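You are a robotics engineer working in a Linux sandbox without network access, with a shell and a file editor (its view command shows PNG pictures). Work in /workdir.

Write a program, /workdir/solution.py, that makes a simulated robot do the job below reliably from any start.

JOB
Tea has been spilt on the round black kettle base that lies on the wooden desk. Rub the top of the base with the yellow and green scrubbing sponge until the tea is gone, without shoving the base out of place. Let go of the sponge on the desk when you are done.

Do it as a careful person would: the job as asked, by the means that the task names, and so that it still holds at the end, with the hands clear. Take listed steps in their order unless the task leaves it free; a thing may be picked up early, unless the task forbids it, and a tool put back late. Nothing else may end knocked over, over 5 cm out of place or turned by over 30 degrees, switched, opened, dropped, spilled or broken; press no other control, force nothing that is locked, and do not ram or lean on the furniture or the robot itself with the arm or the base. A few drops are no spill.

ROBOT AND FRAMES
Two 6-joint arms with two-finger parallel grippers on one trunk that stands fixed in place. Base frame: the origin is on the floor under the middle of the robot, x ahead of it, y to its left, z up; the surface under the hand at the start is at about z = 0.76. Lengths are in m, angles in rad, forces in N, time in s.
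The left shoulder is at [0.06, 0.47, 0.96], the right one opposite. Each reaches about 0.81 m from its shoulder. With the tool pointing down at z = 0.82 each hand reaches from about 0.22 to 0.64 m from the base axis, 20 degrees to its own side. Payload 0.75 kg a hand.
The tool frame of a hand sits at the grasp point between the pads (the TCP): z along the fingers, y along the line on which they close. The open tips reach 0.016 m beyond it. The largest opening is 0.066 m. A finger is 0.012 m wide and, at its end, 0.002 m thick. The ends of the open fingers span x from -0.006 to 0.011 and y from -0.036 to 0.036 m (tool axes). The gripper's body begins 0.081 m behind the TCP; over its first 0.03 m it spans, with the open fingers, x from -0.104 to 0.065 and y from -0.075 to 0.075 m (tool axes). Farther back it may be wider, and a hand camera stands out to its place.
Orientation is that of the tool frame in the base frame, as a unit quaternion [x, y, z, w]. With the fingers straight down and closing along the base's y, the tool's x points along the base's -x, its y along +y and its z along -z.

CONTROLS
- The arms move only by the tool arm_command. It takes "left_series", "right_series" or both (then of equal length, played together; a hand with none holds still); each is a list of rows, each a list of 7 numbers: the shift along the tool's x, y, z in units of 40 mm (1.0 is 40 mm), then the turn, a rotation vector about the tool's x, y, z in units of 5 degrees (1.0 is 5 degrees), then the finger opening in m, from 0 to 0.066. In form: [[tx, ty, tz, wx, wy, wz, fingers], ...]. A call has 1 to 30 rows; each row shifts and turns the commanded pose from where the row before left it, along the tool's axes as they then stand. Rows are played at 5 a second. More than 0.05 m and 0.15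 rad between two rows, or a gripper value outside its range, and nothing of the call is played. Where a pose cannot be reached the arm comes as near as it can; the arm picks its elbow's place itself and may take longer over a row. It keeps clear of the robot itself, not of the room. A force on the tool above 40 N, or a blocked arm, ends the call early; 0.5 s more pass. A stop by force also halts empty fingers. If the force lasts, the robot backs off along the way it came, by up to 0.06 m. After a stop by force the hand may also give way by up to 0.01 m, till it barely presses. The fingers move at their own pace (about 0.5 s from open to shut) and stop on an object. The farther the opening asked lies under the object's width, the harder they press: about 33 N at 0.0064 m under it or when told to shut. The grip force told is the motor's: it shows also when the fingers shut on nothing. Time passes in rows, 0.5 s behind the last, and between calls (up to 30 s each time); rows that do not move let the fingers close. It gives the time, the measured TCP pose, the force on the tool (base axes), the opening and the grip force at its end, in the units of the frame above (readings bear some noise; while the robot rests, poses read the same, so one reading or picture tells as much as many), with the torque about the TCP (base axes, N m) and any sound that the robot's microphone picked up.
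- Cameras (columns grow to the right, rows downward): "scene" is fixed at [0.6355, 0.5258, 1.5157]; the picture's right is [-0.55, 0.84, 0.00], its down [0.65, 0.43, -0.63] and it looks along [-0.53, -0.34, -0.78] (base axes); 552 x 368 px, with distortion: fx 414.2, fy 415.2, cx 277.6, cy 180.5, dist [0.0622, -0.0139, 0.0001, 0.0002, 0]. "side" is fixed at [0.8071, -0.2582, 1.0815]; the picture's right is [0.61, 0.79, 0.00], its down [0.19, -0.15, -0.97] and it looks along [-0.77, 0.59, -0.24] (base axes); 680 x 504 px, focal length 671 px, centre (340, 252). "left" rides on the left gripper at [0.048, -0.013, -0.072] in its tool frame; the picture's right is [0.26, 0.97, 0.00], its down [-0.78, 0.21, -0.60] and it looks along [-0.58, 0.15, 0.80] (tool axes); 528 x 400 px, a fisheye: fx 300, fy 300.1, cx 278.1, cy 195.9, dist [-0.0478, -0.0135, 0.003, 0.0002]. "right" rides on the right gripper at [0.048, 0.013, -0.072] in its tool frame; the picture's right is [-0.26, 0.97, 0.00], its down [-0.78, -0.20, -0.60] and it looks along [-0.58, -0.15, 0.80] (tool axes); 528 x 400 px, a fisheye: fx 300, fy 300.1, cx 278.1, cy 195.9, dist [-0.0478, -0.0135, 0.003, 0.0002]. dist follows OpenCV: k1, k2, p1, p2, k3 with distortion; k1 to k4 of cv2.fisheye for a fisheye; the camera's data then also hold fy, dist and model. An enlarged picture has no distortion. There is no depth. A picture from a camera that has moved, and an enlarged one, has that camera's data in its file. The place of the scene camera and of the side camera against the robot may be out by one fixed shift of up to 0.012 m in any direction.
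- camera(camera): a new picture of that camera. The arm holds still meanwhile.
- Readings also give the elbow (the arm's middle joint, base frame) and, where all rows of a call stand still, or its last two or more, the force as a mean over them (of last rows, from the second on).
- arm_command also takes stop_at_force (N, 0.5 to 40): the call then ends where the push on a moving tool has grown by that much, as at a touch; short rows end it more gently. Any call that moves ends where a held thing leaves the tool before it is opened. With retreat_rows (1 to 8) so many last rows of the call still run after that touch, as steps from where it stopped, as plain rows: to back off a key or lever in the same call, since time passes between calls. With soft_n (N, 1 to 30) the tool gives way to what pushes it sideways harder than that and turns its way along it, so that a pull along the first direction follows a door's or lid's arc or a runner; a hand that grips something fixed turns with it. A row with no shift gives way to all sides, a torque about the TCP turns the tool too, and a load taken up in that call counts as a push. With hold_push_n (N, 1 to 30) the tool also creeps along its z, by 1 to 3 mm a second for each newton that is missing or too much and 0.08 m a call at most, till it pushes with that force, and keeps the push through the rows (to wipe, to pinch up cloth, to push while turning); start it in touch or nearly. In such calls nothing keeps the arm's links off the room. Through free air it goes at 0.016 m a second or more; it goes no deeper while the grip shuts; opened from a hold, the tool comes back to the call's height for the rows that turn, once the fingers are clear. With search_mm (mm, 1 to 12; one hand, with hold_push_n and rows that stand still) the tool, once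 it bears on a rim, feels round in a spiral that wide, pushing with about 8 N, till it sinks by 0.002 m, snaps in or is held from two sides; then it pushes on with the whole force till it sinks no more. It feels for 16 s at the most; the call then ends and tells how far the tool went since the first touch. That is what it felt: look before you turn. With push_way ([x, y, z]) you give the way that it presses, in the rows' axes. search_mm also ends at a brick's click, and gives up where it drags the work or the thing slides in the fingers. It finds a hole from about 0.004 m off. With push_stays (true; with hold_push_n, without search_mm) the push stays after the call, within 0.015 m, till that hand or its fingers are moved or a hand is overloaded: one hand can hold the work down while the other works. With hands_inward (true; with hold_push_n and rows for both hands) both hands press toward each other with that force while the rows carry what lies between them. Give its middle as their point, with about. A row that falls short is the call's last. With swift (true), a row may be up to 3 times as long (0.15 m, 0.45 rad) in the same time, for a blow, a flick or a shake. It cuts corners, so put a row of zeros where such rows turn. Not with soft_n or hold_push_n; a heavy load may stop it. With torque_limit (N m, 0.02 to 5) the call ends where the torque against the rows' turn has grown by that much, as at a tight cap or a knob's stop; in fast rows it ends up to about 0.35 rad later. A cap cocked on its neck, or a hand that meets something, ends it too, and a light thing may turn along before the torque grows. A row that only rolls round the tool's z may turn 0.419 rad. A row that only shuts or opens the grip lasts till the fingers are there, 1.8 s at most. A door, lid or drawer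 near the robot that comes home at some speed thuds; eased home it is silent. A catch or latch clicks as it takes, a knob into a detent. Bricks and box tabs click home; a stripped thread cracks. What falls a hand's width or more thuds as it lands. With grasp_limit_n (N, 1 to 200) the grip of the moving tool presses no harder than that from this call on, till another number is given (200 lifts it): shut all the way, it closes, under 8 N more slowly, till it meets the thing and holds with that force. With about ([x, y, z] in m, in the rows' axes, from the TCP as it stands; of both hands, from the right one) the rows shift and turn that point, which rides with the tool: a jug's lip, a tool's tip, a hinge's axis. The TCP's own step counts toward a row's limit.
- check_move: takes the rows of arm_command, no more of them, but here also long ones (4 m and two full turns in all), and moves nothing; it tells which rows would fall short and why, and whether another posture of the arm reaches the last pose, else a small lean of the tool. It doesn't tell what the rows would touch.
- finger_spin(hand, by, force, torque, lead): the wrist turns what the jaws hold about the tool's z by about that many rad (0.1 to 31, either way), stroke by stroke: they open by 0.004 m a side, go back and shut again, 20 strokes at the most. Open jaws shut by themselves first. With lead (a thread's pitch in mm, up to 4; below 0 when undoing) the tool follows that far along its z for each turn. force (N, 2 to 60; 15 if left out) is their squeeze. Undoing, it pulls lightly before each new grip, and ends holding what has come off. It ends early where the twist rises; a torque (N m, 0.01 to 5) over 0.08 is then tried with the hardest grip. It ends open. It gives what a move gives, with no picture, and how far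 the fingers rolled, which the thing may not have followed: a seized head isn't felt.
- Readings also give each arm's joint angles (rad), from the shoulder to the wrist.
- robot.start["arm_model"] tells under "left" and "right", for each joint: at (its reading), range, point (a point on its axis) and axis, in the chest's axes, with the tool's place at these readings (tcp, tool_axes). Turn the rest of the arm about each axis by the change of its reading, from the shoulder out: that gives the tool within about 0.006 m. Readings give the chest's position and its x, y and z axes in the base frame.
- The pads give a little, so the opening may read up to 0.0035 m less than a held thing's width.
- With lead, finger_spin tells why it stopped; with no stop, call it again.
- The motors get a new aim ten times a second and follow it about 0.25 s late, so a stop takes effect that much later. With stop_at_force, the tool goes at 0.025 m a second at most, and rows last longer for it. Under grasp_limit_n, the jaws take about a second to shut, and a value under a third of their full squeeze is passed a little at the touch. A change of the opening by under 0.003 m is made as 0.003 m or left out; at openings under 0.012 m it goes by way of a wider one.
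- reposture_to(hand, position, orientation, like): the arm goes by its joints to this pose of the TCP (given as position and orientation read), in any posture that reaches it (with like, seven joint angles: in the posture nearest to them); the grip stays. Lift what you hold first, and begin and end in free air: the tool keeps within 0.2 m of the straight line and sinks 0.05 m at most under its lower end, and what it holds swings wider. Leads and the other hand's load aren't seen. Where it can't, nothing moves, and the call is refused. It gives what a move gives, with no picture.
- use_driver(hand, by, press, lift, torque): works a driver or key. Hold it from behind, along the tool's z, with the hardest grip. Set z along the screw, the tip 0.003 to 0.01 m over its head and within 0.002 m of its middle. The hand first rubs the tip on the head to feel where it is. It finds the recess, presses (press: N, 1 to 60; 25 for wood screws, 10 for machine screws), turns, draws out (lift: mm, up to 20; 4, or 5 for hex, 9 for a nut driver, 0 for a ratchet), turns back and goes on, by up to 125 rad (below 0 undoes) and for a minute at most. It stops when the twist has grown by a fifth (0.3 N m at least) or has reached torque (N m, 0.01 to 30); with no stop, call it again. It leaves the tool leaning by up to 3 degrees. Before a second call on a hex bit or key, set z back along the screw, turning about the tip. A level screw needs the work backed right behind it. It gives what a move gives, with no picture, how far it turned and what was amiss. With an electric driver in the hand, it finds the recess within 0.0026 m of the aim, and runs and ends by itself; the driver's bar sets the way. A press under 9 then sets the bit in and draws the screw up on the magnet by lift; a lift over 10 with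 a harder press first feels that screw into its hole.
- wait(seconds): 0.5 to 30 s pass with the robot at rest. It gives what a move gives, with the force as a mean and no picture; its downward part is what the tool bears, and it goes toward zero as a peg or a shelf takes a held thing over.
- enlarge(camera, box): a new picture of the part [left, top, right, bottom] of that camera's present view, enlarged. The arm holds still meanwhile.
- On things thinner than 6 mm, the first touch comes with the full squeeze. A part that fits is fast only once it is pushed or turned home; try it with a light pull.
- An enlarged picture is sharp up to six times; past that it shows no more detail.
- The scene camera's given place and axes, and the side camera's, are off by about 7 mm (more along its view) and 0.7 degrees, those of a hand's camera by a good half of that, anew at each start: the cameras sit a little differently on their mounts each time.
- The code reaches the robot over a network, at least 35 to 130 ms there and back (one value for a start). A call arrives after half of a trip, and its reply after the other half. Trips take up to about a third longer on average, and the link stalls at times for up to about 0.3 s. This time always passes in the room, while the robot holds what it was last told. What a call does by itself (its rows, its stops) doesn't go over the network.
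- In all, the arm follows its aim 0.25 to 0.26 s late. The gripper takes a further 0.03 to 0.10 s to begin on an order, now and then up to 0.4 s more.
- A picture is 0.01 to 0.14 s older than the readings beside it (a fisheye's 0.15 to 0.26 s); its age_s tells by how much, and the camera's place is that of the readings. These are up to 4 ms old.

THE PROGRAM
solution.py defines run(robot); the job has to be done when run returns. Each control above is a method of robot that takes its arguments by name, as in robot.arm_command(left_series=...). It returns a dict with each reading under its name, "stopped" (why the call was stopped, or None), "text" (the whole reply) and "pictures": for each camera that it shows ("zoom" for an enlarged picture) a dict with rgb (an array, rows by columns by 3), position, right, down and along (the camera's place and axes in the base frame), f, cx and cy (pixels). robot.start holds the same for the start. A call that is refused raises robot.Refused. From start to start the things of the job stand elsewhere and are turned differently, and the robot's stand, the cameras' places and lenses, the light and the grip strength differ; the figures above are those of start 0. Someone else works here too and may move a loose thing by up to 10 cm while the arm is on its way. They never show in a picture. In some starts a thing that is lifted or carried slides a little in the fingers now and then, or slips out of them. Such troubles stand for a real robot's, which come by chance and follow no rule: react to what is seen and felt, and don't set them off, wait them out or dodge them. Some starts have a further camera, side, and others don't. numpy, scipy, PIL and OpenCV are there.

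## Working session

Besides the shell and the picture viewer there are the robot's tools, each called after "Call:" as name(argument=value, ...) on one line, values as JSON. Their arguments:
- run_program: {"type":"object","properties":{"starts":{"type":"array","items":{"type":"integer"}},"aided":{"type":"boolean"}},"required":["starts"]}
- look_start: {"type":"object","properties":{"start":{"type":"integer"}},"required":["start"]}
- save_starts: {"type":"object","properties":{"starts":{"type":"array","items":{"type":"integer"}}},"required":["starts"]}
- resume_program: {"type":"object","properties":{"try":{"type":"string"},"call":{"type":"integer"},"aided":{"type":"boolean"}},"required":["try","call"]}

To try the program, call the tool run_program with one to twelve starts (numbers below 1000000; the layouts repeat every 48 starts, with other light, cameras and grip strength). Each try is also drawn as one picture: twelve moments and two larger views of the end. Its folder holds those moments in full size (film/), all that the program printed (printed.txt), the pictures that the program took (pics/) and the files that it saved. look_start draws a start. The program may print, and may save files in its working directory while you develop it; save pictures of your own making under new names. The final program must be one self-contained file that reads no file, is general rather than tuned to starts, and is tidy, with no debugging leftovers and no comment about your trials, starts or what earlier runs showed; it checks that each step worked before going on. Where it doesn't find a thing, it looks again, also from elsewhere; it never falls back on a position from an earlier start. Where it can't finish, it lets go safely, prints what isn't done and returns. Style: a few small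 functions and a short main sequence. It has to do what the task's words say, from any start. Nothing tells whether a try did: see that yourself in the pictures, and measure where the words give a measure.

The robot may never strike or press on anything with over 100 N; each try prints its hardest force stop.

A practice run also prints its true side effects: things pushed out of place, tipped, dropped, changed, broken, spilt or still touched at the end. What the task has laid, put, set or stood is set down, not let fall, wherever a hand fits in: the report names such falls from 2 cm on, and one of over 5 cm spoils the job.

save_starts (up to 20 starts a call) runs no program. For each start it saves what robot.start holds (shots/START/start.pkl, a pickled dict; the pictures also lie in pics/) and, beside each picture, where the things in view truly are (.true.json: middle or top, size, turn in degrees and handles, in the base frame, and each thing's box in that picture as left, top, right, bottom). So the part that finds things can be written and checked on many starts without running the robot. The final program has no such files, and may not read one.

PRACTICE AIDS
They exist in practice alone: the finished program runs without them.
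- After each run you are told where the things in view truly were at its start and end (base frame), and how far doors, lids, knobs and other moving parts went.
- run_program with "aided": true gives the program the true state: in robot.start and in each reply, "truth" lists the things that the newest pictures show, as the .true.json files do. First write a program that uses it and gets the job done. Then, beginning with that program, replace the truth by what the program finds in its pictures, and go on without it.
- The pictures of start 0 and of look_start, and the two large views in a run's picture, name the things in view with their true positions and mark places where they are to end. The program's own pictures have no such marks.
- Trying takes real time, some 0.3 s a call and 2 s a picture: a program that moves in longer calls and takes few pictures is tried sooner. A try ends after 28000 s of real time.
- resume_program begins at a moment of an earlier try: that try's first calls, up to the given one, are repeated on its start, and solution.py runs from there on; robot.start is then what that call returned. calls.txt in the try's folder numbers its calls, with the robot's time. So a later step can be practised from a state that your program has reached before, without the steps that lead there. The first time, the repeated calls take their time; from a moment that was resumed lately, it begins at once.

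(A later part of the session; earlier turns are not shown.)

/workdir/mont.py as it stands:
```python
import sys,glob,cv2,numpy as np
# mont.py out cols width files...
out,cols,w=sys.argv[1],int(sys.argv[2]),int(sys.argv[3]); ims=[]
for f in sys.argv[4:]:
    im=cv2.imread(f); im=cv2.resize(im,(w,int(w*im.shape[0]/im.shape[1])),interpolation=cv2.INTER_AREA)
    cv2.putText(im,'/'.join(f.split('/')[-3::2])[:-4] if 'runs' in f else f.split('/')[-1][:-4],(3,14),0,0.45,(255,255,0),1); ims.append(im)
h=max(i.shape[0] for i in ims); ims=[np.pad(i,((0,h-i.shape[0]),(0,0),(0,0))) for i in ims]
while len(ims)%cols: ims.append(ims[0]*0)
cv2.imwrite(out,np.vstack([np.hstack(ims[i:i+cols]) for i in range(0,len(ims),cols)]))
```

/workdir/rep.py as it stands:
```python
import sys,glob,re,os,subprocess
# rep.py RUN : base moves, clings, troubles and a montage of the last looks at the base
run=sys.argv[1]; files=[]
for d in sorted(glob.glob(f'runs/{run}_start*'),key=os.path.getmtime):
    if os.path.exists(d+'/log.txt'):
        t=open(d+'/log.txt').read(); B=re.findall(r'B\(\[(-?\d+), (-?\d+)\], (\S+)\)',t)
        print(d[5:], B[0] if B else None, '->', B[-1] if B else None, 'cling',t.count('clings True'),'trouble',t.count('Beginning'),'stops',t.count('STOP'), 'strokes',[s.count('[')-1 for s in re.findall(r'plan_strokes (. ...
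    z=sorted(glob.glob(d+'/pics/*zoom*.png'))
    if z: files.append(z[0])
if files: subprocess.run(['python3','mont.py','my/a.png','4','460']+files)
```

Call:
run_program(starts=[2,6,7,9,10,12,13,14,15,17,18,19], aided=true)

```text
start 2: the program ran to its end; ended at 175 s after 131 calls; force stops 0; side effects: none; picture: runs/028_start2/film.png
truly, at the start (base frame, m): sponge middle [0.288, -0.133, 0.776]; kettle base middle [0.39, 0.17, 0.771], turned -90.0 degrees; iron cord middle [0.554, 0.177, 0.795]; solder reel middle [0.512, -0.16, 0.796], turned -90.0 degrees; soldering station power switch middle [0.56, -0.104, 0.819], turned to -12.0 degrees (shut -12.0, open 12.0); parts bag middle [0.585, 0.34, 0.77], turned -75.0 degrees; soldering station heat dial middle [0.556, -0.066, 0.788], turned to 0.0 degrees (shut 0.0, open 180.0); gooseneck holder middle [0.443, 0.439, 0.801], turned -90.0 degrees; driver board middle [0.505, -0.26, 0.764], turned -82.0 degrees; soldering iron middle [0.541, 0.513, 0.869], turned -6.0 degrees; cordless drill trigger middle [0.69, 0.407, 0.935], slid to -0.0 (shut 0.0, open 0.008); soldering station middle [0.623, -0.06, 0.805], turned -90.0 degrees; cordless drill middle [0.69, 0.384, 0.885], turned 180.0 degrees; usb stick middle [0.484, 0.499, 0.764], turned 110.0 degrees; small measuring cup middle [0.575, 0.465, 0.785], turned -90.0 degrees; lithium cell middle [0.498, -0.381, 0.769], turned -85.0 degrees
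truly, at the end (base frame, m): sponge middle [0.336, 0.015, 0.776]; gooseneck holder middle [0.443, 0.439, 0.801], turned -90.0 degrees; soldering iron middle [0.541, 0.513, 0.869], turned -6.0 degrees; flux brush middle [0.465, -0.46, 0.769], turned -90.0 degrees; needle-nose pliers middle [0.406, 0.548, 0.765], turned -140.0 degrees; test cradle clamp middle [0.55, -0.493, 0.847], turned to 105.0 degrees (shut 0.0, open 105.0); lithium cell middle [0.498, -0.381, 0.769], turned -85.0 degrees; usb stick middle [0.484, 0.499, 0.764], turned 110.0 degrees; kettle base middle [0.39, 0.17, 0.771], turned -90.0 degrees; driver board middle [0.505, -0.26, 0.764], turned -82.0 degrees; lithium cell middle [0.56, -0.391, 0.769], turned -85.0 degrees; small measuring cup middle [0.575, 0.465, 0.785], turned -90.0 degrees; iron stand middle [0.553, 0.568, 0.826], turned -90.0 degrees; test cradle middle [0.555, -0.56, 0.776], turned -90.0 degrees; parts bag middle [0.585, 0.34, 0.77], turned -75.0 degrees; black banana plug middle [0.593, -0.54, 0.793], turned -90.0 degrees
truly, parts that move: soldering station power switch turns from -12 (shut) to 12 (open) degrees: -12 at the start, -12 to -12 on the way, -12 at the end; soldering station heat dial turns from 0 (shut) to 180 (open) degrees: 0 at the start, 0 to 0 on the way, 0 at the end; cordless drill trigger slides from 0 (shut) to 8 (open) mm: -0 at the start, -0 to -0 on the way, -0 at the end; test cradle clamp turns from 0 (shut) to 105 (open) degrees: 105 at the start, 105 to 105 on the way, 105 at the end; bench power supply volts dial turns from 0 (shut) to 270 (open) degrees: 0 at the start, 0 to 0 on the way, 0 at the end; drill chuck turns from 0 (shut) to 360 (open) degrees: -0 at the start, -0 to -0 on the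 way, -0 at the end
 t16 find_tea 2567 [-43, -2, -6]
 t48 pick_up right [33, 20, 0] 4.5
 t90 pick_up left [28, 22, 0] 4.6
 t169 find_tea 0 0
[174] The tea is gone and the sponge lies on the desk.

start 6: the program ran to its end; ended at 179 s after 129 calls; force stops 0; side effects: none; picture: runs/028_start6/film.png
truly, at the start (base frame, m): sponge middle [0.383, -0.066, 0.776]; kettle base middle [0.39, 0.17, 0.771], turned -90.0 degrees; iron cord middle [0.554, 0.177, 0.795]; soldering station power switch middle [0.56, -0.104, 0.819], turned to -12.0 degrees (shut -12.0, open 12.0); solder reel middle [0.512, -0.16, 0.796], turned -90.0 degrees; soldering station heat dial middle [0.556, -0.066, 0.788], turned to 0.0 degrees (shut 0.0, open 180.0); driver board middle [0.505, -0.26, 0.764], turned -82.0 degrees; parts bag middle [0.585, 0.34, 0.77], turned -75.0 degrees; gooseneck holder middle [0.443, 0.439, 0.801], turned -90.0 degrees; soldering iron middle [0.541, 0.513, 0.869], turned -6.0 degrees; soldering station middle [0.623, -0.06, 0.805], turned -90.0 degrees; cordless drill trigger middle [0.69, 0.407, 0.935], slid to -0.0 (shut 0.0, open 0.008); cordless drill middle [0.69, 0.384, 0.885], turned 180.0 degrees; lithium cell middle [0.498, -0.381, 0.769], turned -85.0 degrees; plywood tag middle [0.595, -0.27, 0.762], turned -96.0 degrees; usb stick middle [0.484, 0.499, 0.764], turned 110.0 degrees
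truly, at the end (base frame, m): sponge middle [0.383, 0.009, 0.776]; gooseneck holder middle [0.443, 0.439, 0.801], turned -90.0 degrees; soldering iron middle [0.541, 0.513, 0.869], turned -6.0 degrees; flux brush middle [0.465, -0.46, 0.769], turned -90.0 degrees; test cradle clamp middle [0.55, -0.493, 0.847], turned to 105.0 degrees (shut 0.0, open 105.0); needle-nose pliers middle [0.406, 0.548, 0.765], turned -140.0 degrees; lithium cell middle [0.498, -0.381, 0.769], turned -85.0 degrees; usb stick middle [0.484, 0.499, 0.764], turned 110.0 degrees; lithium cell middle [0.56, -0.391, 0.769], turned -85.0 degrees; driver board middle [0.505, -0.26, 0.764], turned -82.0 degrees; kettle base middle [0.39, 0.17, 0.771], turned -90.0 degrees; test cradle middle [0.555, -0.56, 0.776], turned -90.0 degrees; small measuring cup middle [0.575, 0.465, 0.785], turned -90.0 degrees; black banana plug middle [0.593, -0.54, 0.793], turned -90.0 degrees; iron stand middle [0.553, 0.568, 0.826], turned -90.0 degrees; parts bag middle [0.585, 0.34, 0.77], turned -75.0 degrees
truly, parts that move: soldering station power switch turns from -12 (shut) to 12 (open) degrees: -12 at the start, -12 to -12 on the way, -12 at the end; soldering station heat dial turns from 0 (shut) to 180 (open) degrees: 0 at the start, 0 to 0 on the way, 0 at the end; cordless drill trigger slides from 0 (shut) to 8 (open) mm: -0 at the start, -0 to -0 on the way, -0 at the end; test cradle clamp turns from 0 (shut) to 105 (open) degrees: 105 at the start, 105 to 105 on the way, 105 at the end; drill chuck turns from 0 (shut) to 360 (open) degrees: -0 at the start, -0 to -0 on the way, -0 at the end
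 t15 find_tea 2512 [-40, 2, -6]
 t46 pick_up right [32, 22, 0] 4.2
 t91 pick_up left [29, 23, 0] 4.2
 t173 find_tea 0 0
[178] The tea is gone and the sponge lies on the desk.

start 7: the program ran to its end; ended at 144 s after 107 calls; force stops 0; side effects: none; picture: runs/028_start7/film.png
truly, at the start (base frame, m): sponge middle [0.28, -0.049, 0.776]; soldering station power switch middle [0.56, -0.104, 0.819], turned to -12.0 degrees (shut -12.0, open 12.0); solder reel middle [0.512, -0.16, 0.796], turned -90.0 degrees; soldering station heat dial middle [0.556, -0.066, 0.788], turned to 0.0 degrees (shut 0.0, open 180.0); kettle base middle [0.39, 0.17, 0.771], turned -90.0 degrees; soldering iron middle [0.541, 0.513, 0.869], turned -6.0 degrees; gooseneck holder middle [0.443, 0.439, 0.801], turned -90.0 degrees; iron cord middle [0.554, 0.178, 0.795]; driver board middle [0.505, -0.26, 0.764], turned -82.0 degrees; soldering station middle [0.623, -0.06, 0.805], turned -90.0 degrees; parts bag middle [0.585, 0.34, 0.77], turned -75.0 degrees; usb stick middle [0.484, 0.499, 0.764], turned 110.0 degrees; cordless drill trigger middle [0.69, 0.407, 0.935], slid to -0.0 (shut 0.0, open 0.008); small measuring cup middle [0.575, 0.465, 0.785], turned -90.0 degrees; screwdriver middle [0.616, 0.556, 1.055], turned -90.0 degrees; plywood tag middle [0.595, -0.27, 0.762], turned -96.0 degrees
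truly, at the end (base frame, m): sponge middle [0.302, 0.002, 0.776]; gooseneck holder middle [0.443, 0.439, 0.801], turned -90.0 degrees; soldering iron middle [0.541, 0.513, 0.869], turned -6.0 degrees; flux brush middle [0.465, -0.46, 0.769], turned -90.0 degrees; needle-nose pliers middle [0.406, 0.548, 0.765], turned -140.0 degrees; test cradle clamp middle [0.55, -0.493, 0.847], turned to 105.0 degrees (shut 0.0, open 105.0); screwdriver middle [0.616, 0.556, 1.055], turned -90.0 degrees; lithium cell middle [0.498, -0.381, 0.769], turned -85.0 degrees; usb stick middle [0.484, 0.499, 0.764], turned 110.0 degrees; paint marker middle [0.616, 0.597, 1.021], turned -90.0 degrees; needle-nose pliers middle [0.607, 0.635, 1.026], turned -88.0 degrees; kettle base middle [0.39, 0.17, 0.771], turned -90.0 degrees; lithium cell middle [0.561, -0.391, 0.769], turned -85.0 degrees; driver board middle [0.505, -0.26, 0.764], turned -82.0 degrees; small measuring cup middle [0.575, 0.465, 0.785], turned -90.0 degrees; screwdriver middle [0.664, 0.563, 1.036], turned -90.0 degrees
truly, parts that move: soldering station power switch turns from -12 (shut) to 12 (open) degrees: -12 at the start, -12 to -12 on the way, -12 at the end; soldering station heat dial turns from 0 (shut) to 180 (open) degrees: 0 at the start, 0 to 0 on the way, 0 at the end; cordless drill trigger slides from 0 (shut) to 8 (open) mm: -0 at the start, -0 to -0 on the way, -0 at the end; test cradle clamp turns from 0 (shut) to 105 (open) degrees: 105 at the start, 105 to 105 on the way, 105 at the end; drill chuck turns from 0 (shut) to 360 (open) degrees: -0 at the start, -0 to -0 on the way, -0 at the end; bench power supply volts dial turns from 0 (shut) to 270 (open) degrees: 0 at the start, 0 to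 0 on the way, 0 at the end
 t16 find_tea 2650 [-42, 2, -6]
 t49 pick_up left [23, 22, 0] 5.0
 t138 find_tea 0 0
[143] The tea is gone and the sponge lies on the desk.

start 9: the program ran to its end; ended at 167 s after 123 calls; force stops 0; side effects: none; picture: runs/028_start9/film.png
truly, at the start (base frame, m): sponge middle [0.431, -0.13, 0.776]; kettle base middle [0.44, 0.17, 0.771], turned -90.0 degrees; solder reel middle [0.562, -0.16, 0.796], turned -90.0 degrees; soldering station power switch middle [0.61, -0.104, 0.819], turned to -12.0 degrees (shut -12.0, open 12.0); soldering station heat dial middle [0.606, -0.066, 0.788], turned to 0.0 degrees (shut 0.0, open 180.0); driver board middle [0.555, -0.26, 0.764], turned -82.0 degrees; iron cord middle [0.604, 0.177, 0.795]; soldering station middle [0.673, -0.06, 0.805], turned -90.0 degrees; gooseneck holder middle [0.493, 0.439, 0.801], turned -90.0 degrees; plywood tag middle [0.645, -0.27, 0.762], turned -96.0 degrees
truly, at the end (base frame, m): sponge middle [0.384, -0.001, 0.776]; gooseneck holder middle [0.493, 0.439, 0.801], turned -90.0 degrees; soldering iron middle [0.591, 0.513, 0.869], turned -6.0 degrees; needle-nose pliers middle [0.456, 0.548, 0.765], turned -140.0 degrees; flux brush middle [0.515, -0.46, 0.769], turned -90.0 degrees; test cradle clamp middle [0.6, -0.493, 0.847], turned to 105.0 degrees (shut 0.0, open 105.0); usb stick middle [0.534, 0.499, 0.764], turned 110.0 degrees; lithium cell middle [0.548, -0.381, 0.769], turned -85.0 degrees; kettle base middle [0.44, 0.17, 0.771], turned -90.0 degrees; driver board middle [0.555, -0.26, 0.764], turned -82.0 degrees; lithium cell middle [0.61, -0.391, 0.769], turned -85.0 degrees; small measuring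 cup middle [0.625, 0.465, 0.785], turned -90.0 degrees
truly, parts that move: soldering station power switch turns from -12 (shut) to 12 (open) degrees: -12 at the start, -12 to -12 on the way, -12 at the end; soldering station heat dial turns from 0 (shut) to 180 (open) degrees: 0 at the start, 0 to 0 on the way, 0 at the end; test cradle clamp turns from 0 (shut) to 105 (open) degrees: 105 at the start, 105 to 105 on the way, 105 at the end; cordless drill trigger slides from 0 (shut) to 8 (open) mm: -0 at the start, -0 to -0 on the way, -0 at the end
 t16 find_tea 2567 [-40, -2, -6]
 t46 pick_up right [30, 22, 0] 5.0
 t85 pick_up left [27, 22, 0] 5.4
 t161 find_tea 0 0
[167] The tea is gone and the sponge lies on the desk.

start 10: the program ran to its end; ended at 162 s after 121 calls; force stops 0; side effects: none; picture: runs/028_start10/film.png
truly, at the start (base frame, m): sponge middle [0.311, -0.174, 0.776]; solder reel middle [0.562, -0.16, 0.796], turned -90.0 degrees; soldering station power switch middle [0.61, -0.104, 0.819], turned to -12.0 degrees (shut -12.0, open 12.0); kettle base middle [0.44, 0.17, 0.771], turned -90.0 degrees; driver board middle [0.555, -0.26, 0.764], turned -82.0 degrees; soldering station heat dial middle [0.606, -0.066, 0.788], turned to 0.0 degrees (shut 0.0, open 180.0); soldering station middle [0.673, -0.06, 0.805], turned -90.0 degrees; lithium cell middle [0.548, -0.381, 0.769], turned -85.0 degrees; plywood tag middle [0.645, -0.27, 0.762], turned -96.0 degrees; iron cord middle [0.604, 0.177, 0.795]; flux brush middle [0.515, -0.46, 0.769], turned -90.0 degrees; test cradle clamp middle [0.6, -0.493, 0.847], turned to 105.0 degrees (shut 0.0, open 105.0); gooseneck holder middle [0.493, 0.439, 0.801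], turned -90.0 degrees; parts bag middle [0.635, 0.34, 0.77], turned -75.0 degrees
truly, at the end (base frame, m): sponge middle [0.378, 0.012, 0.776]; gooseneck holder middle [0.493, 0.439, 0.801], turned -90.0 degrees; needle-nose pliers middle [0.456, 0.548, 0.765], turned -140.0 degrees; soldering iron middle [0.591, 0.513, 0.869], turned -6.0 degrees; flux brush middle [0.515, -0.46, 0.769], turned -90.0 degrees; test cradle clamp middle [0.6, -0.493, 0.847], turned to 105.0 degrees (shut 0.0, open 105.0); lithium cell middle [0.548, -0.381, 0.769], turned -85.0 degrees; usb stick middle [0.534, 0.499, 0.764], turned 110.0 degrees; kettle base middle [0.44, 0.17, 0.771], turned -90.0 degrees; driver board middle [0.555, -0.26, 0.764], turned -82.0 degrees; lithium cell middle [0.61, -0.391, 0.769], turned -85.0 degrees; small measuring cup middle [0.625, 0.465, 0.785], turned -90.0 degrees
truly, parts that move: soldering station power switch turns from -12 (shut) to 12 (open) degrees: -12 at the start, -12 to -12 on the way, -12 at the end; soldering station heat dial turns from 0 (shut) to 180 (open) degrees: 0 at the start, 0 to 0 on the way, 0 at the end; test cradle clamp turns from 0 (shut) to 105 (open) degrees: 105 at the start, 105 to 105 on the way, 105 at the end; cordless drill trigger slides from 0 (shut) to 8 (open) mm: -0 at the start, -0 to -0 on the way, -0 at the end; drill chuck turns from 0 (shut) to 360 (open) degrees: -0 at the start, -0 to -0 on the way, -0 at the end
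 t14 find_tea 2565 [-41, 1, -6]
 t43 pick_up right [30, 22, 0] 4.0
 t86 pick_up left [27, 22, 0] 4.9
 t156 find_tea 0 0
[161] The tea is gone and the sponge lies on the desk.

start 12: the program ran to its end; ended at 205 s after 146 calls; force stops 0; side effects: none; picture: runs/028_start12/film.png
truly, at the start (base frame, m): sponge middle [0.352, -0.158, 0.776]; kettle base middle [0.49, 0.12, 0.771], turned -90.0 degrees; solder reel middle [0.612, -0.21, 0.796], turned -90.0 degrees; soldering station power switch middle [0.66, -0.154, 0.819], turned to -12.0 degrees (shut -12.0, open 12.0); iron cord middle [0.654, 0.127, 0.795]; driver board middle [0.605, -0.31, 0.764], turned -82.0 degrees; soldering station heat dial middle [0.656, -0.116, 0.788], turned to 0.0 degrees (shut 0.0, open 180.0); gooseneck holder middle [0.543, 0.389, 0.801], turned -90.0 degrees; soldering iron middle [0.641, 0.463, 0.869], turned -6.0 degrees; parts bag middle [0.685, 0.29, 0.77], turned -75.0 degrees; lithium cell middle [0.598, -0.431, 0.769], turned -85.0 degrees; soldering station middle [0.723, -0.11, 0.805], turned -90.0 degrees; usb stick middle [0.584, 0.449, 0.764], turned 110.0 degrees; plywood tag middle [0.695, -0.32, 0.762], turned -96.0 degrees; needle-nose pliers middle [0.506, 0.498, 0.765], turned -140.0 degrees; flux brush middle [0.565, -0.51, 0.769], turned -90.0 degrees
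truly, at the end (base frame, m): sponge middle [0.338, 0.016, 0.776]; gooseneck holder middle [0.543, 0.389, 0.801], turned -90.0 degrees; needle-nose pliers middle [0.506, 0.498, 0.765], turned -140.0 degrees; flux brush middle [0.565, -0.51, 0.769], turned -90.0 degrees; soldering iron middle [0.641, 0.463, 0.869], turned -6.0 degrees; lithium cell middle [0.598, -0.431, 0.769], turned -85.0 degrees; usb stick middle [0.584, 0.449, 0.764], turned 110.0 degrees; test cradle clamp middle [0.65, -0.543, 0.847], turned to 105.0 degrees (shut 0.0, open 105.0); driver board middle [0.605, -0.31, 0.764], turned -82.0 degrees
truly, parts that move: soldering station power switch turns from -12 (shut) to 12 (open) degrees: -12 at the start, -12 to -12 on the way, -12 at the end; soldering station heat dial turns from 0 (shut) to 180 (open) degrees: 0 at the start, 0 to 0 on the way, 0 at the end; test cradle clamp turns from 0 (shut) to 105 (open) degrees: 105 at the start, 105 to 105 on the way, 105 at the end; cordless drill trigger slides from 0 (shut) to 8 (open) mm: -0 at the start, -0 to -0 on the way, -0 at the end; drill chuck turns from 0 (shut) to 360 (open) degrees: -0 at the start, -0 to -0 on the way, -0 at the end
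 t14 find_tea 2605 [-42, -4, -6]
 t44 pick_up right [29, 22, 0] 4.6
 t87 pick_up left [25, 19, 0] 4.7
 t200 find_tea 0 0
[205] The tea is gone and the sponge lies on the desk.

start 13: the program ran to its end; ended at 172 s after 129 calls; force stops 0; side effects: none; picture: runs/028_start13/film.png
truly, at the start (base frame, m): sponge middle [0.399, -0.05, 0.776]; kettle base middle [0.39, 0.12, 0.771], turned -90.0 degrees; soldering iron middle [0.541, 0.463, 0.869], turned -6.0 degrees; iron cord middle [0.554, 0.127, 0.795]; gooseneck holder middle [0.443, 0.389, 0.801], turned -90.0 degrees; parts bag middle [0.585, 0.29, 0.77], turned -75.0 degrees; cordless drill trigger middle [0.69, 0.357, 0.935], slid to -0.0 (shut 0.0, open 0.008); usb stick middle [0.484, 0.449, 0.764], turned 110.0 degrees; cordless drill middle [0.69, 0.334, 0.885], turned 180.0 degrees; small measuring cup middle [0.575, 0.415, 0.785], turned -90.0 degrees; screwdriver middle [0.617, 0.506, 1.055], turned -90.0 degrees; drill chuck middle [0.69, 0.427, 0.982], turned to -0.0 degrees (shut 0.0, open 360.0); needle-nose pliers middle [0.406, 0.498, 0.765], turned -140.0 degrees; soldering station power switch middle [0.56, -0.154, 0.819], turned to -12.0 degrees (shut -12.0, open 12.0); screwdriver middle [0.664, 0.513, 1.036], turned -90.0 degrees; soldering station heat dial middle [0.556, -0.116, 0.788], turned to 0.0 degrees (shut 0.0, open 180.0)
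truly, at the end (base frame, m): sponge middle [0.333, -0.024, 0.776]; gooseneck holder middle [0.443, 0.389, 0.801], turned -90.0 degrees; soldering iron middle [0.541, 0.463, 0.869], turned -6.0 degrees; needle-nose pliers middle [0.406, 0.498, 0.765], turned -140.0 degrees; screwdriver middle [0.617, 0.506, 1.055], turned -90.0 degrees; flux brush middle [0.465, -0.51, 0.769], turned -90.0 degrees; usb stick middle [0.484, 0.449, 0.764], turned 110.0 degrees; lithium cell middle [0.498, -0.431, 0.769], turned -85.0 degrees; paint marker middle [0.616, 0.546, 1.021], turned -90.0 degrees; test cradle clamp middle [0.55, -0.543, 0.847], turned to 105.0 degrees (shut 0.0, open 105.0); needle-nose pliers middle [0.608, 0.585, 1.026], turned -88.0 degrees; driver board middle [0.505, -0.31, 0.764], turned -82.0 degrees; screwdriver middle [0.664, 0.513, 1.036], turned -90.0 degrees; lithium cell middle [0.56, -0.441, 0.769], turned -85.0 degrees; iron stand middle [0.553, 0.518, 0.826], turned -90.0 degrees; needle-nose pliers middle [0.618, 0.635, 1.025], turned -90.0 degrees
truly, parts that move: cordless drill trigger slides from 0 (shut) to 8 (open) mm: -0 at the start, -0 to -0 on the way, -0 at the end; drill chuck turns from 0 (shut) to 360 (open) degrees: -0 at the start, -0 to -0 on the way, -0 at the end; soldering station power switch turns from -12 (shut) to 12 (open) degrees: -12 at the start, -12 to -12 on the way, -12 at the end; soldering station heat dial turns from 0 (shut) to 180 (open) degrees: 0 at the start, 0 to 0 on the way, 0 at the end; test cradle clamp turns from 0 (shut) to 105 (open) degrees: 105 at the start, 105 to 105 on the way, 105 at the end
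 t15 find_tea 2658 [-41, 0, -6]
 t43 pick_up right [26, 24, 300] 5.4
 t84 pick_up left [27, 19, 0] 4.7
 t166 find_tea 0 0
[171] The tea is gone and the sponge lies on the desk.

start 14: the program ran to its end; ended at 143 s after 117 calls; force stops 0; side effects: none; picture: runs/028_start14/film.png
truly, at the start (base frame, m): sponge middle [0.366, -0.042, 0.776]; soldering station power switch middle [0.56, -0.154, 0.819], turned to -12.0 degrees (shut -12.0, open 12.0); solder reel middle [0.512, -0.21, 0.796], turned -90.0 degrees; kettle base middle [0.39, 0.12, 0.771], turned -90.0 degrees; soldering station heat dial middle [0.556, -0.116, 0.788], turned to 0.0 degrees (shut 0.0, open 180.0); iron cord middle [0.554, 0.128, 0.795]; soldering iron middle [0.541, 0.463, 0.869], turned -6.0 degrees; gooseneck holder middle [0.443, 0.389, 0.801], turned -90.0 degrees; driver board middle [0.505, -0.31, 0.764], turned -82.0 degrees; parts bag middle [0.585, 0.29, 0.77], turned -75.0 degrees; soldering station middle [0.623, -0.11, 0.805], turned -90.0 degrees; cordless drill trigger middle [0.69, 0.357, 0.935], slid to -0.0 (shut 0.0, open 0.008); usb stick middle [0.484, 0.449, 0.764], turned 110.0 degrees; small measuring cup middle [0.575, 0.415, 0.785], turned -90.0 degrees; cordless drill middle [0.69, 0.334, 0.885], turned 180.0 degrees; plywood tag middle [0.595, -0.32, 0.762], turned -96.0 degrees
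truly, at the end (base frame, m): sponge middle [0.289, -0.021, 0.776]; gooseneck holder middle [0.443, 0.389, 0.801], turned -90.0 degrees; needle-nose pliers middle [0.406, 0.498, 0.765], turned -140.0 degrees; flux brush middle [0.465, -0.51, 0.769], turned -90.0 degrees; usb stick middle [0.484, 0.449, 0.764], turned 110.0 degrees; lithium cell middle [0.498, -0.431, 0.769], turned -85.0 degrees; test cradle clamp middle [0.55, -0.543, 0.847], turned to 105.0 degrees (shut 0.0, open 105.0); driver board middle [0.505, -0.31, 0.764], turned -82.0 degrees; lithium cell middle [0.561, -0.441, 0.769], turned -85.0 degrees; iron stand middle [0.553, 0.518, 0.826], turned -90.0 degrees; solder reel middle [0.512, -0.21, 0.796], turned -90.0 degrees; grey tool tub middle [0.662, 0.575, 0.988], turned -90.0 degrees; kettle base middle [0.39, 0.12, 0.771], turned -90.0 degrees; small top drawer middle [0.653, 0.575, 0.903], slid to 0.0 (shut 0.0, open 0.085); test cradle middle [0.555, -0.61, 0.776], turned -90.0 degrees; parts bag middle [0.585, 0.29, 0.77], turned -75.0 degrees
truly, parts that move: soldering station power switch turns from -12 (shut) to 12 (open) degrees: -12 at the start, -12 to -12 on the way, -12 at the end; soldering station heat dial turns from 0 (shut) to 180 (open) degrees: 0 at the start, 0 to 0 on the way, 0 at the end; cordless drill trigger slides from 0 (shut) to 8 (open) mm: -0 at the start, -0 to -0 on the way, -0 at the end; drill chuck turns from 0 (shut) to 360 (open) degrees: -0 at the start, -0 to -0 on the way, -0 at the end; test cradle clamp turns from 0 (shut) to 105 (open) degrees: 105 at the start, 105 to 105 on the way, 105 at the end; small top drawer slides from 0 (shut) to 85 (open) mm: 0 at the start, 0 to 0 on the way, 0 at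 the end
 t15 find_tea 2527 [-42, 3, -6]
 t40 pick_up left [26, 20, 0] 5.1
[105]  t105 clings True S[269, -16, 785, 810] B([390, 120], -90.0)
 t137 find_tea 0 0
[142] The tea is gone and the sponge lies on the desk.

start 15: the program ran to its end; ended at 269 s after 194 calls; force stops 0; side effects: none; picture: runs/028_start15/film.png
truly, at the start (base frame, m): sponge middle [0.358, -0.091, 0.776]; soldering station power switch middle [0.56, -0.154, 0.819], turned to -12.0 degrees (shut -12.0, open 12.0); solder reel middle [0.512, -0.21, 0.796], turned -90.0 degrees; soldering station heat dial middle [0.556, -0.116, 0.788], turned to 0.0 degrees (shut 0.0, open 180.0); driver board middle [0.505, -0.31, 0.764], turned -82.0 degrees; kettle base middle [0.39, 0.12, 0.771], turned -90.0 degrees; soldering station middle [0.623, -0.11, 0.805], turned -90.0 degrees; soldering iron middle [0.541, 0.463, 0.869], turned -6.0 degrees; iron cord middle [0.554, 0.127, 0.795]; gooseneck holder middle [0.443, 0.389, 0.801], turned -90.0 degrees; plywood tag middle [0.595, -0.32, 0.762], turned -96.0 degrees; lithium cell middle [0.498, -0.431, 0.769], turned -85.0 degrees; parts bag middle [0.585, 0.29, 0.77], turned -75.0 degrees; cordless drill trigger middle [0.69, 0.357, 0.935], slid to -0.0 (shut 0.0, open 0.008); usb stick middle [0.484, 0.449, 0.764], turned 110.0 degrees; cordless drill middle [0.69, 0.334, 0.885], turned 180.0 degrees
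truly, at the end (base frame, m): sponge middle [0.335, -0.024, 0.776]; soldering iron middle [0.541, 0.463, 0.869], turned -6.0 degrees; gooseneck holder middle [0.443, 0.389, 0.801], turned -90.0 degrees; needle-nose pliers middle [0.406, 0.498, 0.765], turned -140.0 degrees; screwdriver middle [0.617, 0.506, 1.055], turned -90.0 degrees; flux brush middle [0.465, -0.51, 0.769], turned -90.0 degrees; usb stick middle [0.484, 0.449, 0.764], turned 110.0 degrees; paint marker middle [0.616, 0.546, 1.021], turned -90.0 degrees; lithium cell middle [0.498, -0.431, 0.769], turned -85.0 degrees; needle-nose pliers middle [0.608, 0.585, 1.026], turned -88.0 degrees; test cradle clamp middle [0.55, -0.543, 0.847], turned to 105.0 degrees (shut 0.0, open 105.0); driver board middle [0.505, -0.31, 0.764], turned -82.0 degrees; screwdriver middle [0.664, 0.513, 1.036], turned -90.0 degrees; needle-nose pliers middle [0.618, 0.635, 1.025], turned -90.0 degrees; screwdriver middle [0.662, 0.543, 1.034], turned -90.0 degrees; iron stand middle [0.553, 0.518, 0.826], turned -90.0 degrees
truly, parts that move: soldering station power switch turns from -12 (shut) to 12 (open) degrees: -12 at the start, -12 to -12 on the way, -12 at the end; soldering station heat dial turns from 0 (shut) to 180 (open) degrees: 0 at the start, 0 to 0 on the way, 0 at the end; cordless drill trigger slides from 0 (shut) to 8 (open) mm: -0 at the start, -0 to -0 on the way, -0 at the end; test cradle clamp turns from 0 (shut) to 105 (open) degrees: 105 at the start, 105 to 105 on the way, 105 at the end; drill chuck turns from 0 (shut) to 360 (open) degrees: -0 at the start, -0 to -0 on the way, -0 at the end
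 t15 find_tea 2473 [-40, 1, -6]
 t49 pick_up right [27, 19, 0] 4.2
[86] Beginning again: the fingers did not get round the sponge.
 t115 find_tea 2466 [-40, 1, -6]
 t144 pick_up right [26, 19, 0] 4.7
 t190 pick_up left [25, 21, 0] 4.4
 t263 find_tea 0 0
[268] The tea is gone and the sponge lies on the desk.

start 17: the program ran to its end; ended at 166 s after 129 calls; force stops 0; side effects: none; picture: runs/028_start17/film.png
truly, at the start (base frame, m): sponge middle [0.306, -0.206, 0.776]; solder reel middle [0.512, -0.21, 0.796], turned -90.0 degrees; soldering station power switch middle [0.56, -0.154, 0.819], turned to -12.0 degrees (shut -12.0, open 12.0); driver board middle [0.505, -0.31, 0.764], turned -82.0 degrees; kettle base middle [0.39, 0.12, 0.771], turned -90.0 degrees; soldering station heat dial middle [0.556, -0.116, 0.788], turned to 0.0 degrees (shut 0.0, open 180.0); plywood tag middle [0.595, -0.32, 0.762], turned -96.0 degrees; lithium cell middle [0.498, -0.431, 0.769], turned -85.0 degrees; soldering station middle [0.623, -0.11, 0.805], turned -90.0 degrees; iron cord middle [0.554, 0.128, 0.795]; lithium cell middle [0.561, -0.441, 0.769], turned -85.0 degrees; flux brush middle [0.465, -0.51, 0.769], turned -90.0 degrees; test cradle clamp middle [0.55, -0.543, 0.847], turned to 105.0 degrees (shut 0.0, open 105.0); gooseneck holder middle [0.443, 0.389, 0.801], turned -90.0 degrees; parts bag middle [0.585, 0.29, 0.77], turned -75.0 degrees; soldering iron middle [0.541, 0.463, 0.869], turned -6.0 degrees
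truly, at the end (base frame, m): sponge middle [0.319, -0.036, 0.776]; gooseneck holder middle [0.443, 0.389, 0.801], turned -90.0 degrees; soldering iron middle [0.541, 0.463, 0.869], turned -6.0 degrees; needle-nose pliers middle [0.406, 0.498, 0.765], turned -140.0 degrees; flux brush middle [0.465, -0.51, 0.769], turned -90.0 degrees; usb stick middle [0.484, 0.449, 0.764], turned 110.0 degrees; test cradle clamp middle [0.55, -0.543, 0.847], turned to 105.0 degrees (shut 0.0, open 105.0); lithium cell middle [0.498, -0.431, 0.769], turned -85.0 degrees; driver board middle [0.505, -0.31, 0.764], turned -82.0 degrees; lithium cell middle [0.561, -0.441, 0.769], turned -85.0 degrees; iron stand middle [0.553, 0.518, 0.826], turned -90.0 degrees; small measuring cup middle [0.575, 0.415, 0.785], turned -90.0 degrees; grey tool tub middle [0.662, 0.575, 0.988], turned -90.0 degrees; solder reel middle [0.512, -0.21, 0.796], turned -90.0 degrees; kettle base middle [0.39, 0.12, 0.771], turned -90.0 degrees; cordless drill trigger middle [0.69, 0.357, 0.935], slid to -0.0 (shut 0.0, open 0.008)
truly, parts that move: soldering station power switch turns from -12 (shut) to 12 (open) degrees: -12 at the start, -12 to -12 on the way, -12 at the end; soldering station heat dial turns from 0 (shut) to 180 (open) degrees: 0 at the start, 0 to 0 on the way, 0 at the end; test cradle clamp turns from 0 (shut) to 105 (open) degrees: 105 at the start, 105 to 105 on the way, 105 at the end; cordless drill trigger slides from 0 (shut) to 8 (open) mm: -0 at the start, -0 to -0 on the way, -0 at the end; small top drawer slides from 0 (shut) to 85 (open) mm: 0 at the start, 0 to 0 on the way, 0 at the end
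 t15 find_tea 2643 [-42, 1, -6]
 t45 pick_up right [25, 22, 0] 5.1
 t87 pick_up left [28, 22, 0] 5.3
 t161 find_tea 0 0
[166] The tea is gone and the sponge lies on the desk.

start 18: the program ran to its end; ended at 304 s after 280 calls; force stops 0; side effects: none; picture: runs/028_start18/film.png
truly, at the start (base frame, m): sponge middle [0.358, -0.047, 0.776]; soldering iron middle [0.541, 0.513, 0.869], turned -6.0 degrees; kettle base middle [0.39, 0.17, 0.771], turned -90.0 degrees; gooseneck holder middle [0.443, 0.439, 0.801], turned -90.0 degrees; iron cord middle [0.554, 0.178, 0.795]; cordless drill trigger middle [0.69, 0.407, 0.935], slid to -0.0 (shut 0.0, open 0.008); parts bag middle [0.585, 0.34, 0.77], turned -75.0 degrees; drill chuck middle [0.69, 0.478, 0.982], turned to -0.0 degrees (shut 0.0, open 360.0); cordless drill middle [0.69, 0.384, 0.885], turned 180.0 degrees; usb stick middle [0.484, 0.499, 0.764], turned 110.0 degrees; soldering station power switch middle [0.56, -0.104, 0.819], turned to -12.0 degrees (shut -12.0, open 12.0); small measuring cup middle [0.575, 0.465, 0.785], turned -90.0 degrees; solder reel middle [0.512, -0.16, 0.796], turned -90.0 degrees; paint marker middle [0.616, 0.597, 1.021], turned -90.0 degrees; screwdriver middle [0.664, 0.563, 1.036], turned -90.0 degrees; soldering station heat dial middle [0.556, -0.066, 0.788], turned to 0.0 degrees (shut 0.0, open 180.0)
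truly, at the end (base frame, m): sponge middle [0.4, -0.033, 0.776]; gooseneck holder middle [0.443, 0.439, 0.801], turned -90.0 degrees; soldering iron middle [0.541, 0.513, 0.869], turned -6.0 degrees; needle-nose pliers middle [0.406, 0.548, 0.765], turned -140.0 degrees; flux brush middle [0.465, -0.46, 0.769], turned -90.0 degrees; test cradle clamp middle [0.55, -0.493, 0.847], turned to 105.0 degrees (shut 0.0, open 105.0); usb stick middle [0.484, 0.499, 0.764], turned 110.0 degrees; lithium cell middle [0.498, -0.381, 0.769], turned -85.0 degrees; kettle base middle [0.39, 0.17, 0.771], turned -90.0 degrees; lithium cell middle [0.561, -0.391, 0.769], turned -85.0 degrees; small measuring cup middle [0.575, 0.465, 0.785], turned -90.0 degrees; iron stand middle [0.553, 0.568, 0.826], turned -90.0 degrees; test cradle middle [0.555, -0.56, 0.776], turned -90.0 degrees; parts bag middle [0.585, 0.34, 0.77], turned -75.0 degrees; black banana plug middle [0.593, -0.54, 0.793], turned -90.0 degrees; red banana plug middle [0.593, -0.58, 0.793], turned -90.0 degrees
truly, parts that move: cordless drill trigger slides from 0 (shut) to 8 (open) mm: -0 at the start, -0 to -0 on the way, -0 at the end; drill chuck turns from 0 (shut) to 360 (open) degrees: -0 at the start, -0 to -0 on the way, -0 at the end; soldering station power switch turns from -12 (shut) to 12 (open) degrees: -12 at the start, -12 to -12 on the way, -12 at the end; soldering station heat dial turns from 0 (shut) to 180 (open) degrees: 0 at the start, 0 to 0 on the way, 0 at the end; test cradle clamp turns from 0 (shut) to 105 (open) degrees: 105 at the start, 105 to 105 on the way, 105 at the end; bench power supply volts dial turns from 0 (shut) to 270 (open) degrees: 0 at the start, 0 to 0 on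 the way, 0 at the end; small top drawer slides from 0 (shut) to 85 (open) mm: 0 at the start, 0 to 0 on the way, 0 at the end
 t15 find_tea 2446 [-40, 0, -6]
[30] Beginning again: the sponge lies out of this hand's reach.
 t49 find_tea 2468 [-40, 0, -6]
[60] Beginning again: the sponge lies out of this hand's reach.
 t79 find_tea 2432 [-40, 0, -6]
[89] Beginning again: the sponge lies out of this hand's reach.
 t109 find_tea 2478 [-40, 0, -6]
[119] Beginning again: the sponge lies out of this hand's reach.
 t138 find_tea 2460 [-40, 0, -6]
[149] Beginning again: the sponge lies out of this hand's reach.
 t168 find_tea 2432 [-40, 0, -6]
[179] Beginning again: the sponge lies out of this hand's reach.
 t198 find_tea 2441 [-40, 0, -6]
[208] Beginning again: the sponge lies out of this hand's reach.
 t228 find_tea 2471 [-40, 0, -6]
 t252 pick_up right [29, 21, 0] 1.8
[278] Beginning again: the sponge lies out of this hand's reach.
 t299 find_tea 2439 [-40, 0, -6]
[304] Not done: the tea is not wiped up.

start 19: the program ran to its end; ended at 170 s after 132 calls; force stops 0; side effects: none; picture: runs/028_start19/film.png
truly, at the start (base frame, m): sponge middle [0.334, -0.169, 0.776]; solder reel middle [0.562, -0.16, 0.796], turned -90.0 degrees; soldering station power switch middle [0.61, -0.104, 0.819], turned to -12.0 degrees (shut -12.0, open 12.0); driver board middle [0.555, -0.26, 0.764], turned -82.0 degrees; kettle base middle [0.44, 0.17, 0.771], turned -90.0 degrees; soldering station heat dial middle [0.606, -0.066, 0.788], turned to 0.0 degrees (shut 0.0, open 180.0); lithium cell middle [0.548, -0.381, 0.769], turned -85.0 degrees; plywood tag middle [0.645, -0.27, 0.762], turned -96.0 degrees; soldering station middle [0.673, -0.06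, 0.805], turned -90.0 degrees; flux brush middle [0.515, -0.46, 0.769], turned -90.0 degrees; iron cord middle [0.604, 0.177, 0.795]; lithium cell middle [0.61, -0.391, 0.769], turned -85.0 degrees; test cradle clamp middle [0.6, -0.493, 0.847], turned to 105.0 degrees (shut 0.0, open 105.0)
truly, at the end (base frame, m): sponge middle [0.374, 0.009, 0.776]; gooseneck holder middle [0.493, 0.439, 0.801], turned -90.0 degrees; soldering iron middle [0.591, 0.513, 0.869], turned -6.0 degrees; needle-nose pliers middle [0.456, 0.548, 0.765], turned -140.0 degrees; flux brush middle [0.515, -0.46, 0.769], turned -90.0 degrees; test cradle clamp middle [0.6, -0.493, 0.847], turned to 105.0 degrees (shut 0.0, open 105.0); lithium cell middle [0.548, -0.381, 0.769], turned -85.0 degrees; usb stick middle [0.534, 0.499, 0.764], turned 110.0 degrees; screwdriver middle [0.667, 0.556, 1.055], turned -90.0 degrees; kettle base middle [0.44, 0.17, 0.771], turned -90.0 degrees; driver board middle [0.555, -0.26, 0.764], turned -82.0 degrees; paint marker middle [0.666, 0.596, 1.021], turned -90.0 degrees; lithium cell middle [0.61, -0.391, 0.769], turned -85.0 degrees; needle-nose pliers middle [0.658, 0.635, 1.026], turned -88.0 degrees; small measuring cup middle [0.625, 0.465, 0.785], turned -90.0 degrees
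truly, parts that move: soldering station power switch turns from -12 (shut) to 12 (open) degrees: -12 at the start, -12 to -12 on the way, -12 at the end; soldering station heat dial turns from 0 (shut) to 180 (open) degrees: 0 at the start, 0 to 0 on the way, 0 at the end; test cradle clamp turns from 0 (shut) to 105 (open) degrees: 105 at the start, 105 to 105 on the way, 105 at the end; cordless drill trigger slides from 0 (shut) to 8 (open) mm: -0 at the start, -0 to -0 on the way, -0 at the end; drill chuck turns from 0 (shut) to 360 (open) degrees: -0 at the start, -0 to -0 on the way, -0 at the end
 t14 find_tea 2555 [-40, 2, -6]
 t46 pick_up right [31, 22, 0] 3.8
 t93 pick_up left [29, 20, 0] 4.6
 t165 find_tea 0 0
[170] The tea is gone and the sponge lies on the desk.
```

```bash
cd /workdir && python3 rep.py 028; echo; sed -n 4,8p runs/028_start18/log.txt | cut -c1-130; sed -n '/t228 find_tea/,/t299/p' runs/028_start18/log.txt | cut -c1-130 | head -24; echo; sed -n '/pick_up right/,/Beginning/p' runs/028_start15/log.txt | head -14| cut -c1-130; echo;  sed -n '/free_place/,/t1[23]. fit_base/p' runs/028_start14/log.txt | cut -c1-130
```

```text
028_start14 ('390', '120', '-90.0') -> ('390', '120', '-90.0') cling 1 trouble 0 stops 0 strokes [4]
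028_start17 ('390', '120', '-90.0') -> ('390', '120', '-90.0') cling 0 trouble 0 stops 1 strokes [3]
028_start19 ('440', '170', '-90.0') -> ('440', '170', '-90.0') cling 0 trouble 0 stops 2 strokes [3]
028_start7 ('390', '170', '-90.0') -> ('390', '170', '-90.0') cling 0 trouble 0 stops 1 strokes [5]
028_start9 ('440', '170', '-90.0') -> ('440', '170', '-90.0') cling 0 trouble 0 stops 1 strokes [3]
028_start10 ('440', '170', '-90.0') -> ('440', '170', '-90.0') cling 0 trouble 0 stops 0 strokes [3]
028_start18 ('390', '170', '-90.0') -> ('390', '170', '-90.0') cling 0 trouble 8 stops 0 strokes []
028_start13 ('390', '120', '-90.0') -> ('390', '120', '-90.0') cling 0 trouble 0 stops 0 strokes [4]
028_start2 ('390', '170', '-90.0') -> ('390', '170', '-90.0') cling 0 trouble 0 stops 0 strokes [4]
028_start6 ('390', '170', '-90.0') -> ('390', '170', '-90.0') cling 0 trouble 0 stops 0 strokes [4]
028_start12 ('490', '120', '-90.0') -> ('490', '120', '-90.0') cling 0 trouble 0 stops 1 strokes [5]
028_start15 ('390', '120', '-90.0') -> ('369', '110', '-90.0') cling 0 trouble 1 stops 3 strokes [3]

 t15 find_tea 2446 [-40, 0, -6]
 t30 fit_sponge [361, -41, 790] 16 [-1.6, -1.0] e0.30 n150 S[358, -47, 776, 792] B([390, 170], -90.0)
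 t30 pick_up TROUBLE the sponge lies out of this hand's reach S[358, -47, 776, 792] B([390, 170], -90.0)
Beginning again: the sponge lies out of this hand's reach.
 t43 fit_base [388, 171, 784] [-2.6, -1.6] n31 e0.47 S[358, -47, 776, 792] B([390, 170], -90.0)
 t228 find_tea 2471 [-40, 0, -6]
 t238 fit_sponge [357, -41, 788] 17 [-0.8, 1.5] e0.28 n137 S[358, -47, 776, 792] B([390, 170], -90.0)
 t241 fit_sponge [356, -43, 789] 17 [-0.9, 2.5] e0.33 n198 S[358, -47, 776, 792] B([390, 170], -90.0)
 t247 fit_sponge [352, -36, 789] 26 [-1.5, 2.6] e0.36 n136 S[354, -41, 776, 792] B([390, 170], -90.0)
 t247 seat [32, 1, -18] 5.2
 t247 seat [32, 1, -18] 5.2
 t249 fit_sponge [352, -36, 789] 26 [-1.0, 2.4] e0.36 n135 S[354, -41, 776, 792] B([390, 170], -90.0)
 t249 seat [29, 1, -21] 0.7
 t249 seat [29, 1, -21] 0.7
 t252 pick_up right [29, 21, 0] 1.8 S[355, -41, 822, 839] B([390, 170], -90.0) shift[0, 1, -2]
 t252 free_place [360, 0, 790] -20 [-1.0, 2.4]
 t259 fit_sponge [357, 0, 788] 160 [-0.5, 1.8] e0.38 n135 S[361, -6, 776, 792] B([390, 170], -90.0)
 t259 seat [29, 0, -21] -0.2
 t264 fit_sponge [397, 3, 801] 146 [13.5, -1.4] e0.32 n150 S[398, -13, 785, 809] B([390, 170], -90.0)
 t264 seat [33, 0, 6] -14.0
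 t264 clings False S[398, -13, 785, 809] B([390, 170], -90.0)
 t278 fit_sponge [402, -28, 790] 142 [-1.4, -1.1] e0.28 n96 S[400, -33, 776, 792] B([390, 170], -90.0)
 t278 pick_up TROUBLE the sponge lies out of this hand's reach S[400, -33, 776, 792] B([390, 170], -90.0)
Beginning again: the sponge lies out of this hand's reach.
 t293 fit_base [389, 170, 784] [-2.7, -1.6] n31 e0.48 S[400, -33, 776, 792] B([390, 170], -90.0)
 t296 fit_base [391, 175, 784] [-1.5, -2.1] n28 e0.39 S[400, -33, 776, 792] B([390, 170], -90.0)
 t299 fit_base [388, 170, 783] [-3.0, -1.4] n31 e0.45 S[400, -33, 776, 792] B([390, 170], -90.0)

 t49 pick_up right [27, 19, 0] 4.2 S[366, -87, 821, 839] B([390, 120], -90.0) shift[-1, -3, 0]
 t49 free_place [330, -35, 790] 155 [-0.6, 1.8]
 t56 fit_sponge [331, -35, 791] 154 [-0.9, 2.0] e0.34 n137 S[335, -46, 776, 792] B([390, 120], -90.0)
 t56 seat [28, 1, -18] -1.1
 t60 clings False S[334, -45, 776, 792] B([390, 120], -90.0)
 t78 fit_sponge [329, -56, 789] 150 [4.0, 1.8] e0.26 n153 S[334, -45, 776, 792] B([390, 120], -90.0)
 t80 fit_sponge [331, -55, 792] 151 [3.7, 2.6] e0.33 n204 S[334, -45, 776, 792] B([390, 120], -90.0)
 t86 fit_sponge [327, -61, 789] 154 [9.0, 1.1] e1.10 n140 S[334, -51, 776, 793] B([390, 120], -90.0)
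 t86 seat [18, 4, -7] -1.1
 t86 pick_up TROUBLE the fingers did not get round the sponge S[334, -51, 776, 793] B([390, 120], -90.0)
Beginning again: the fingers did not get round the sponge.
 t144 pick_up right [26, 19, 0] 4.7 S[339, -22, 821, 838] B([390, 120], -90.0) shift[-2, -1, 0]
 t144 free_place [330, -35, 790] 163 [-2.1, 3.7]
 t150 fit_sponge [331, -37, 791] 162 [-0.8, 2.3] e0.36 n135 S[337, -48, 776, 792] B([390, 120], -90.0)

 t86 free_place [295, -25, 790] 157 [0.7, 0.9]
 t98 fit_sponge [292, -27, 789] 154 [0.9, 0.2] e0.36 n129 S[293, -26, 776, 792] B([390, 120], -90.0)
 t98 seat [26, -1, -19] -3.7
 t100 fit_sponge [293, -27, 789] 154 [0.7, -0.0] e0.36 n129 S[293, -26, 776, 792] B([390, 120], -90.0)
 t100 seat [25, -1, -19] -0.7
 t105 fit_sponge [275, -9, 803] 156 [14.9, -11.0] e0.51 n139 S[269, -16, 785, 810] B([390, 120], -90.0)
 t105 seat [39, 1, 5] 1.1
 t105 clings True S[269, -16, 785, 810] B([390, 120], -90.0)
 t112 fit_sponge [287, -25, 789] 162 [1.1, 0.6] e0.37 n127 S[288, -24, 776, 792] B([390, 120], -90.0)
 t112 seat [18, -1, -17] 7.2
 t114 fit_sponge [289, -25, 789] 166 [0.9, 0.5] e0.47 n127 S[289, -24, 776, 792] B([390, 120], -90.0)
 t114 seat [18, -1, -18] 6.8
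 t116 fit_sponge [289, -24, 789] 166 [0.2, 0.7] e0.51 n128 S[290, -23, 776, 792] B([390, 120], -90.0)
 t116 seat [19, -1, -19] 1.0
 t120 clings False S[289, -21, 776, 792] B([390, 120], -90.0)
 t130 fit_base [390, 117, 783] [0.3, -0.4] n23 e0.48 S[289, -21, 776, 792] B([390, 120], -90.0)
```

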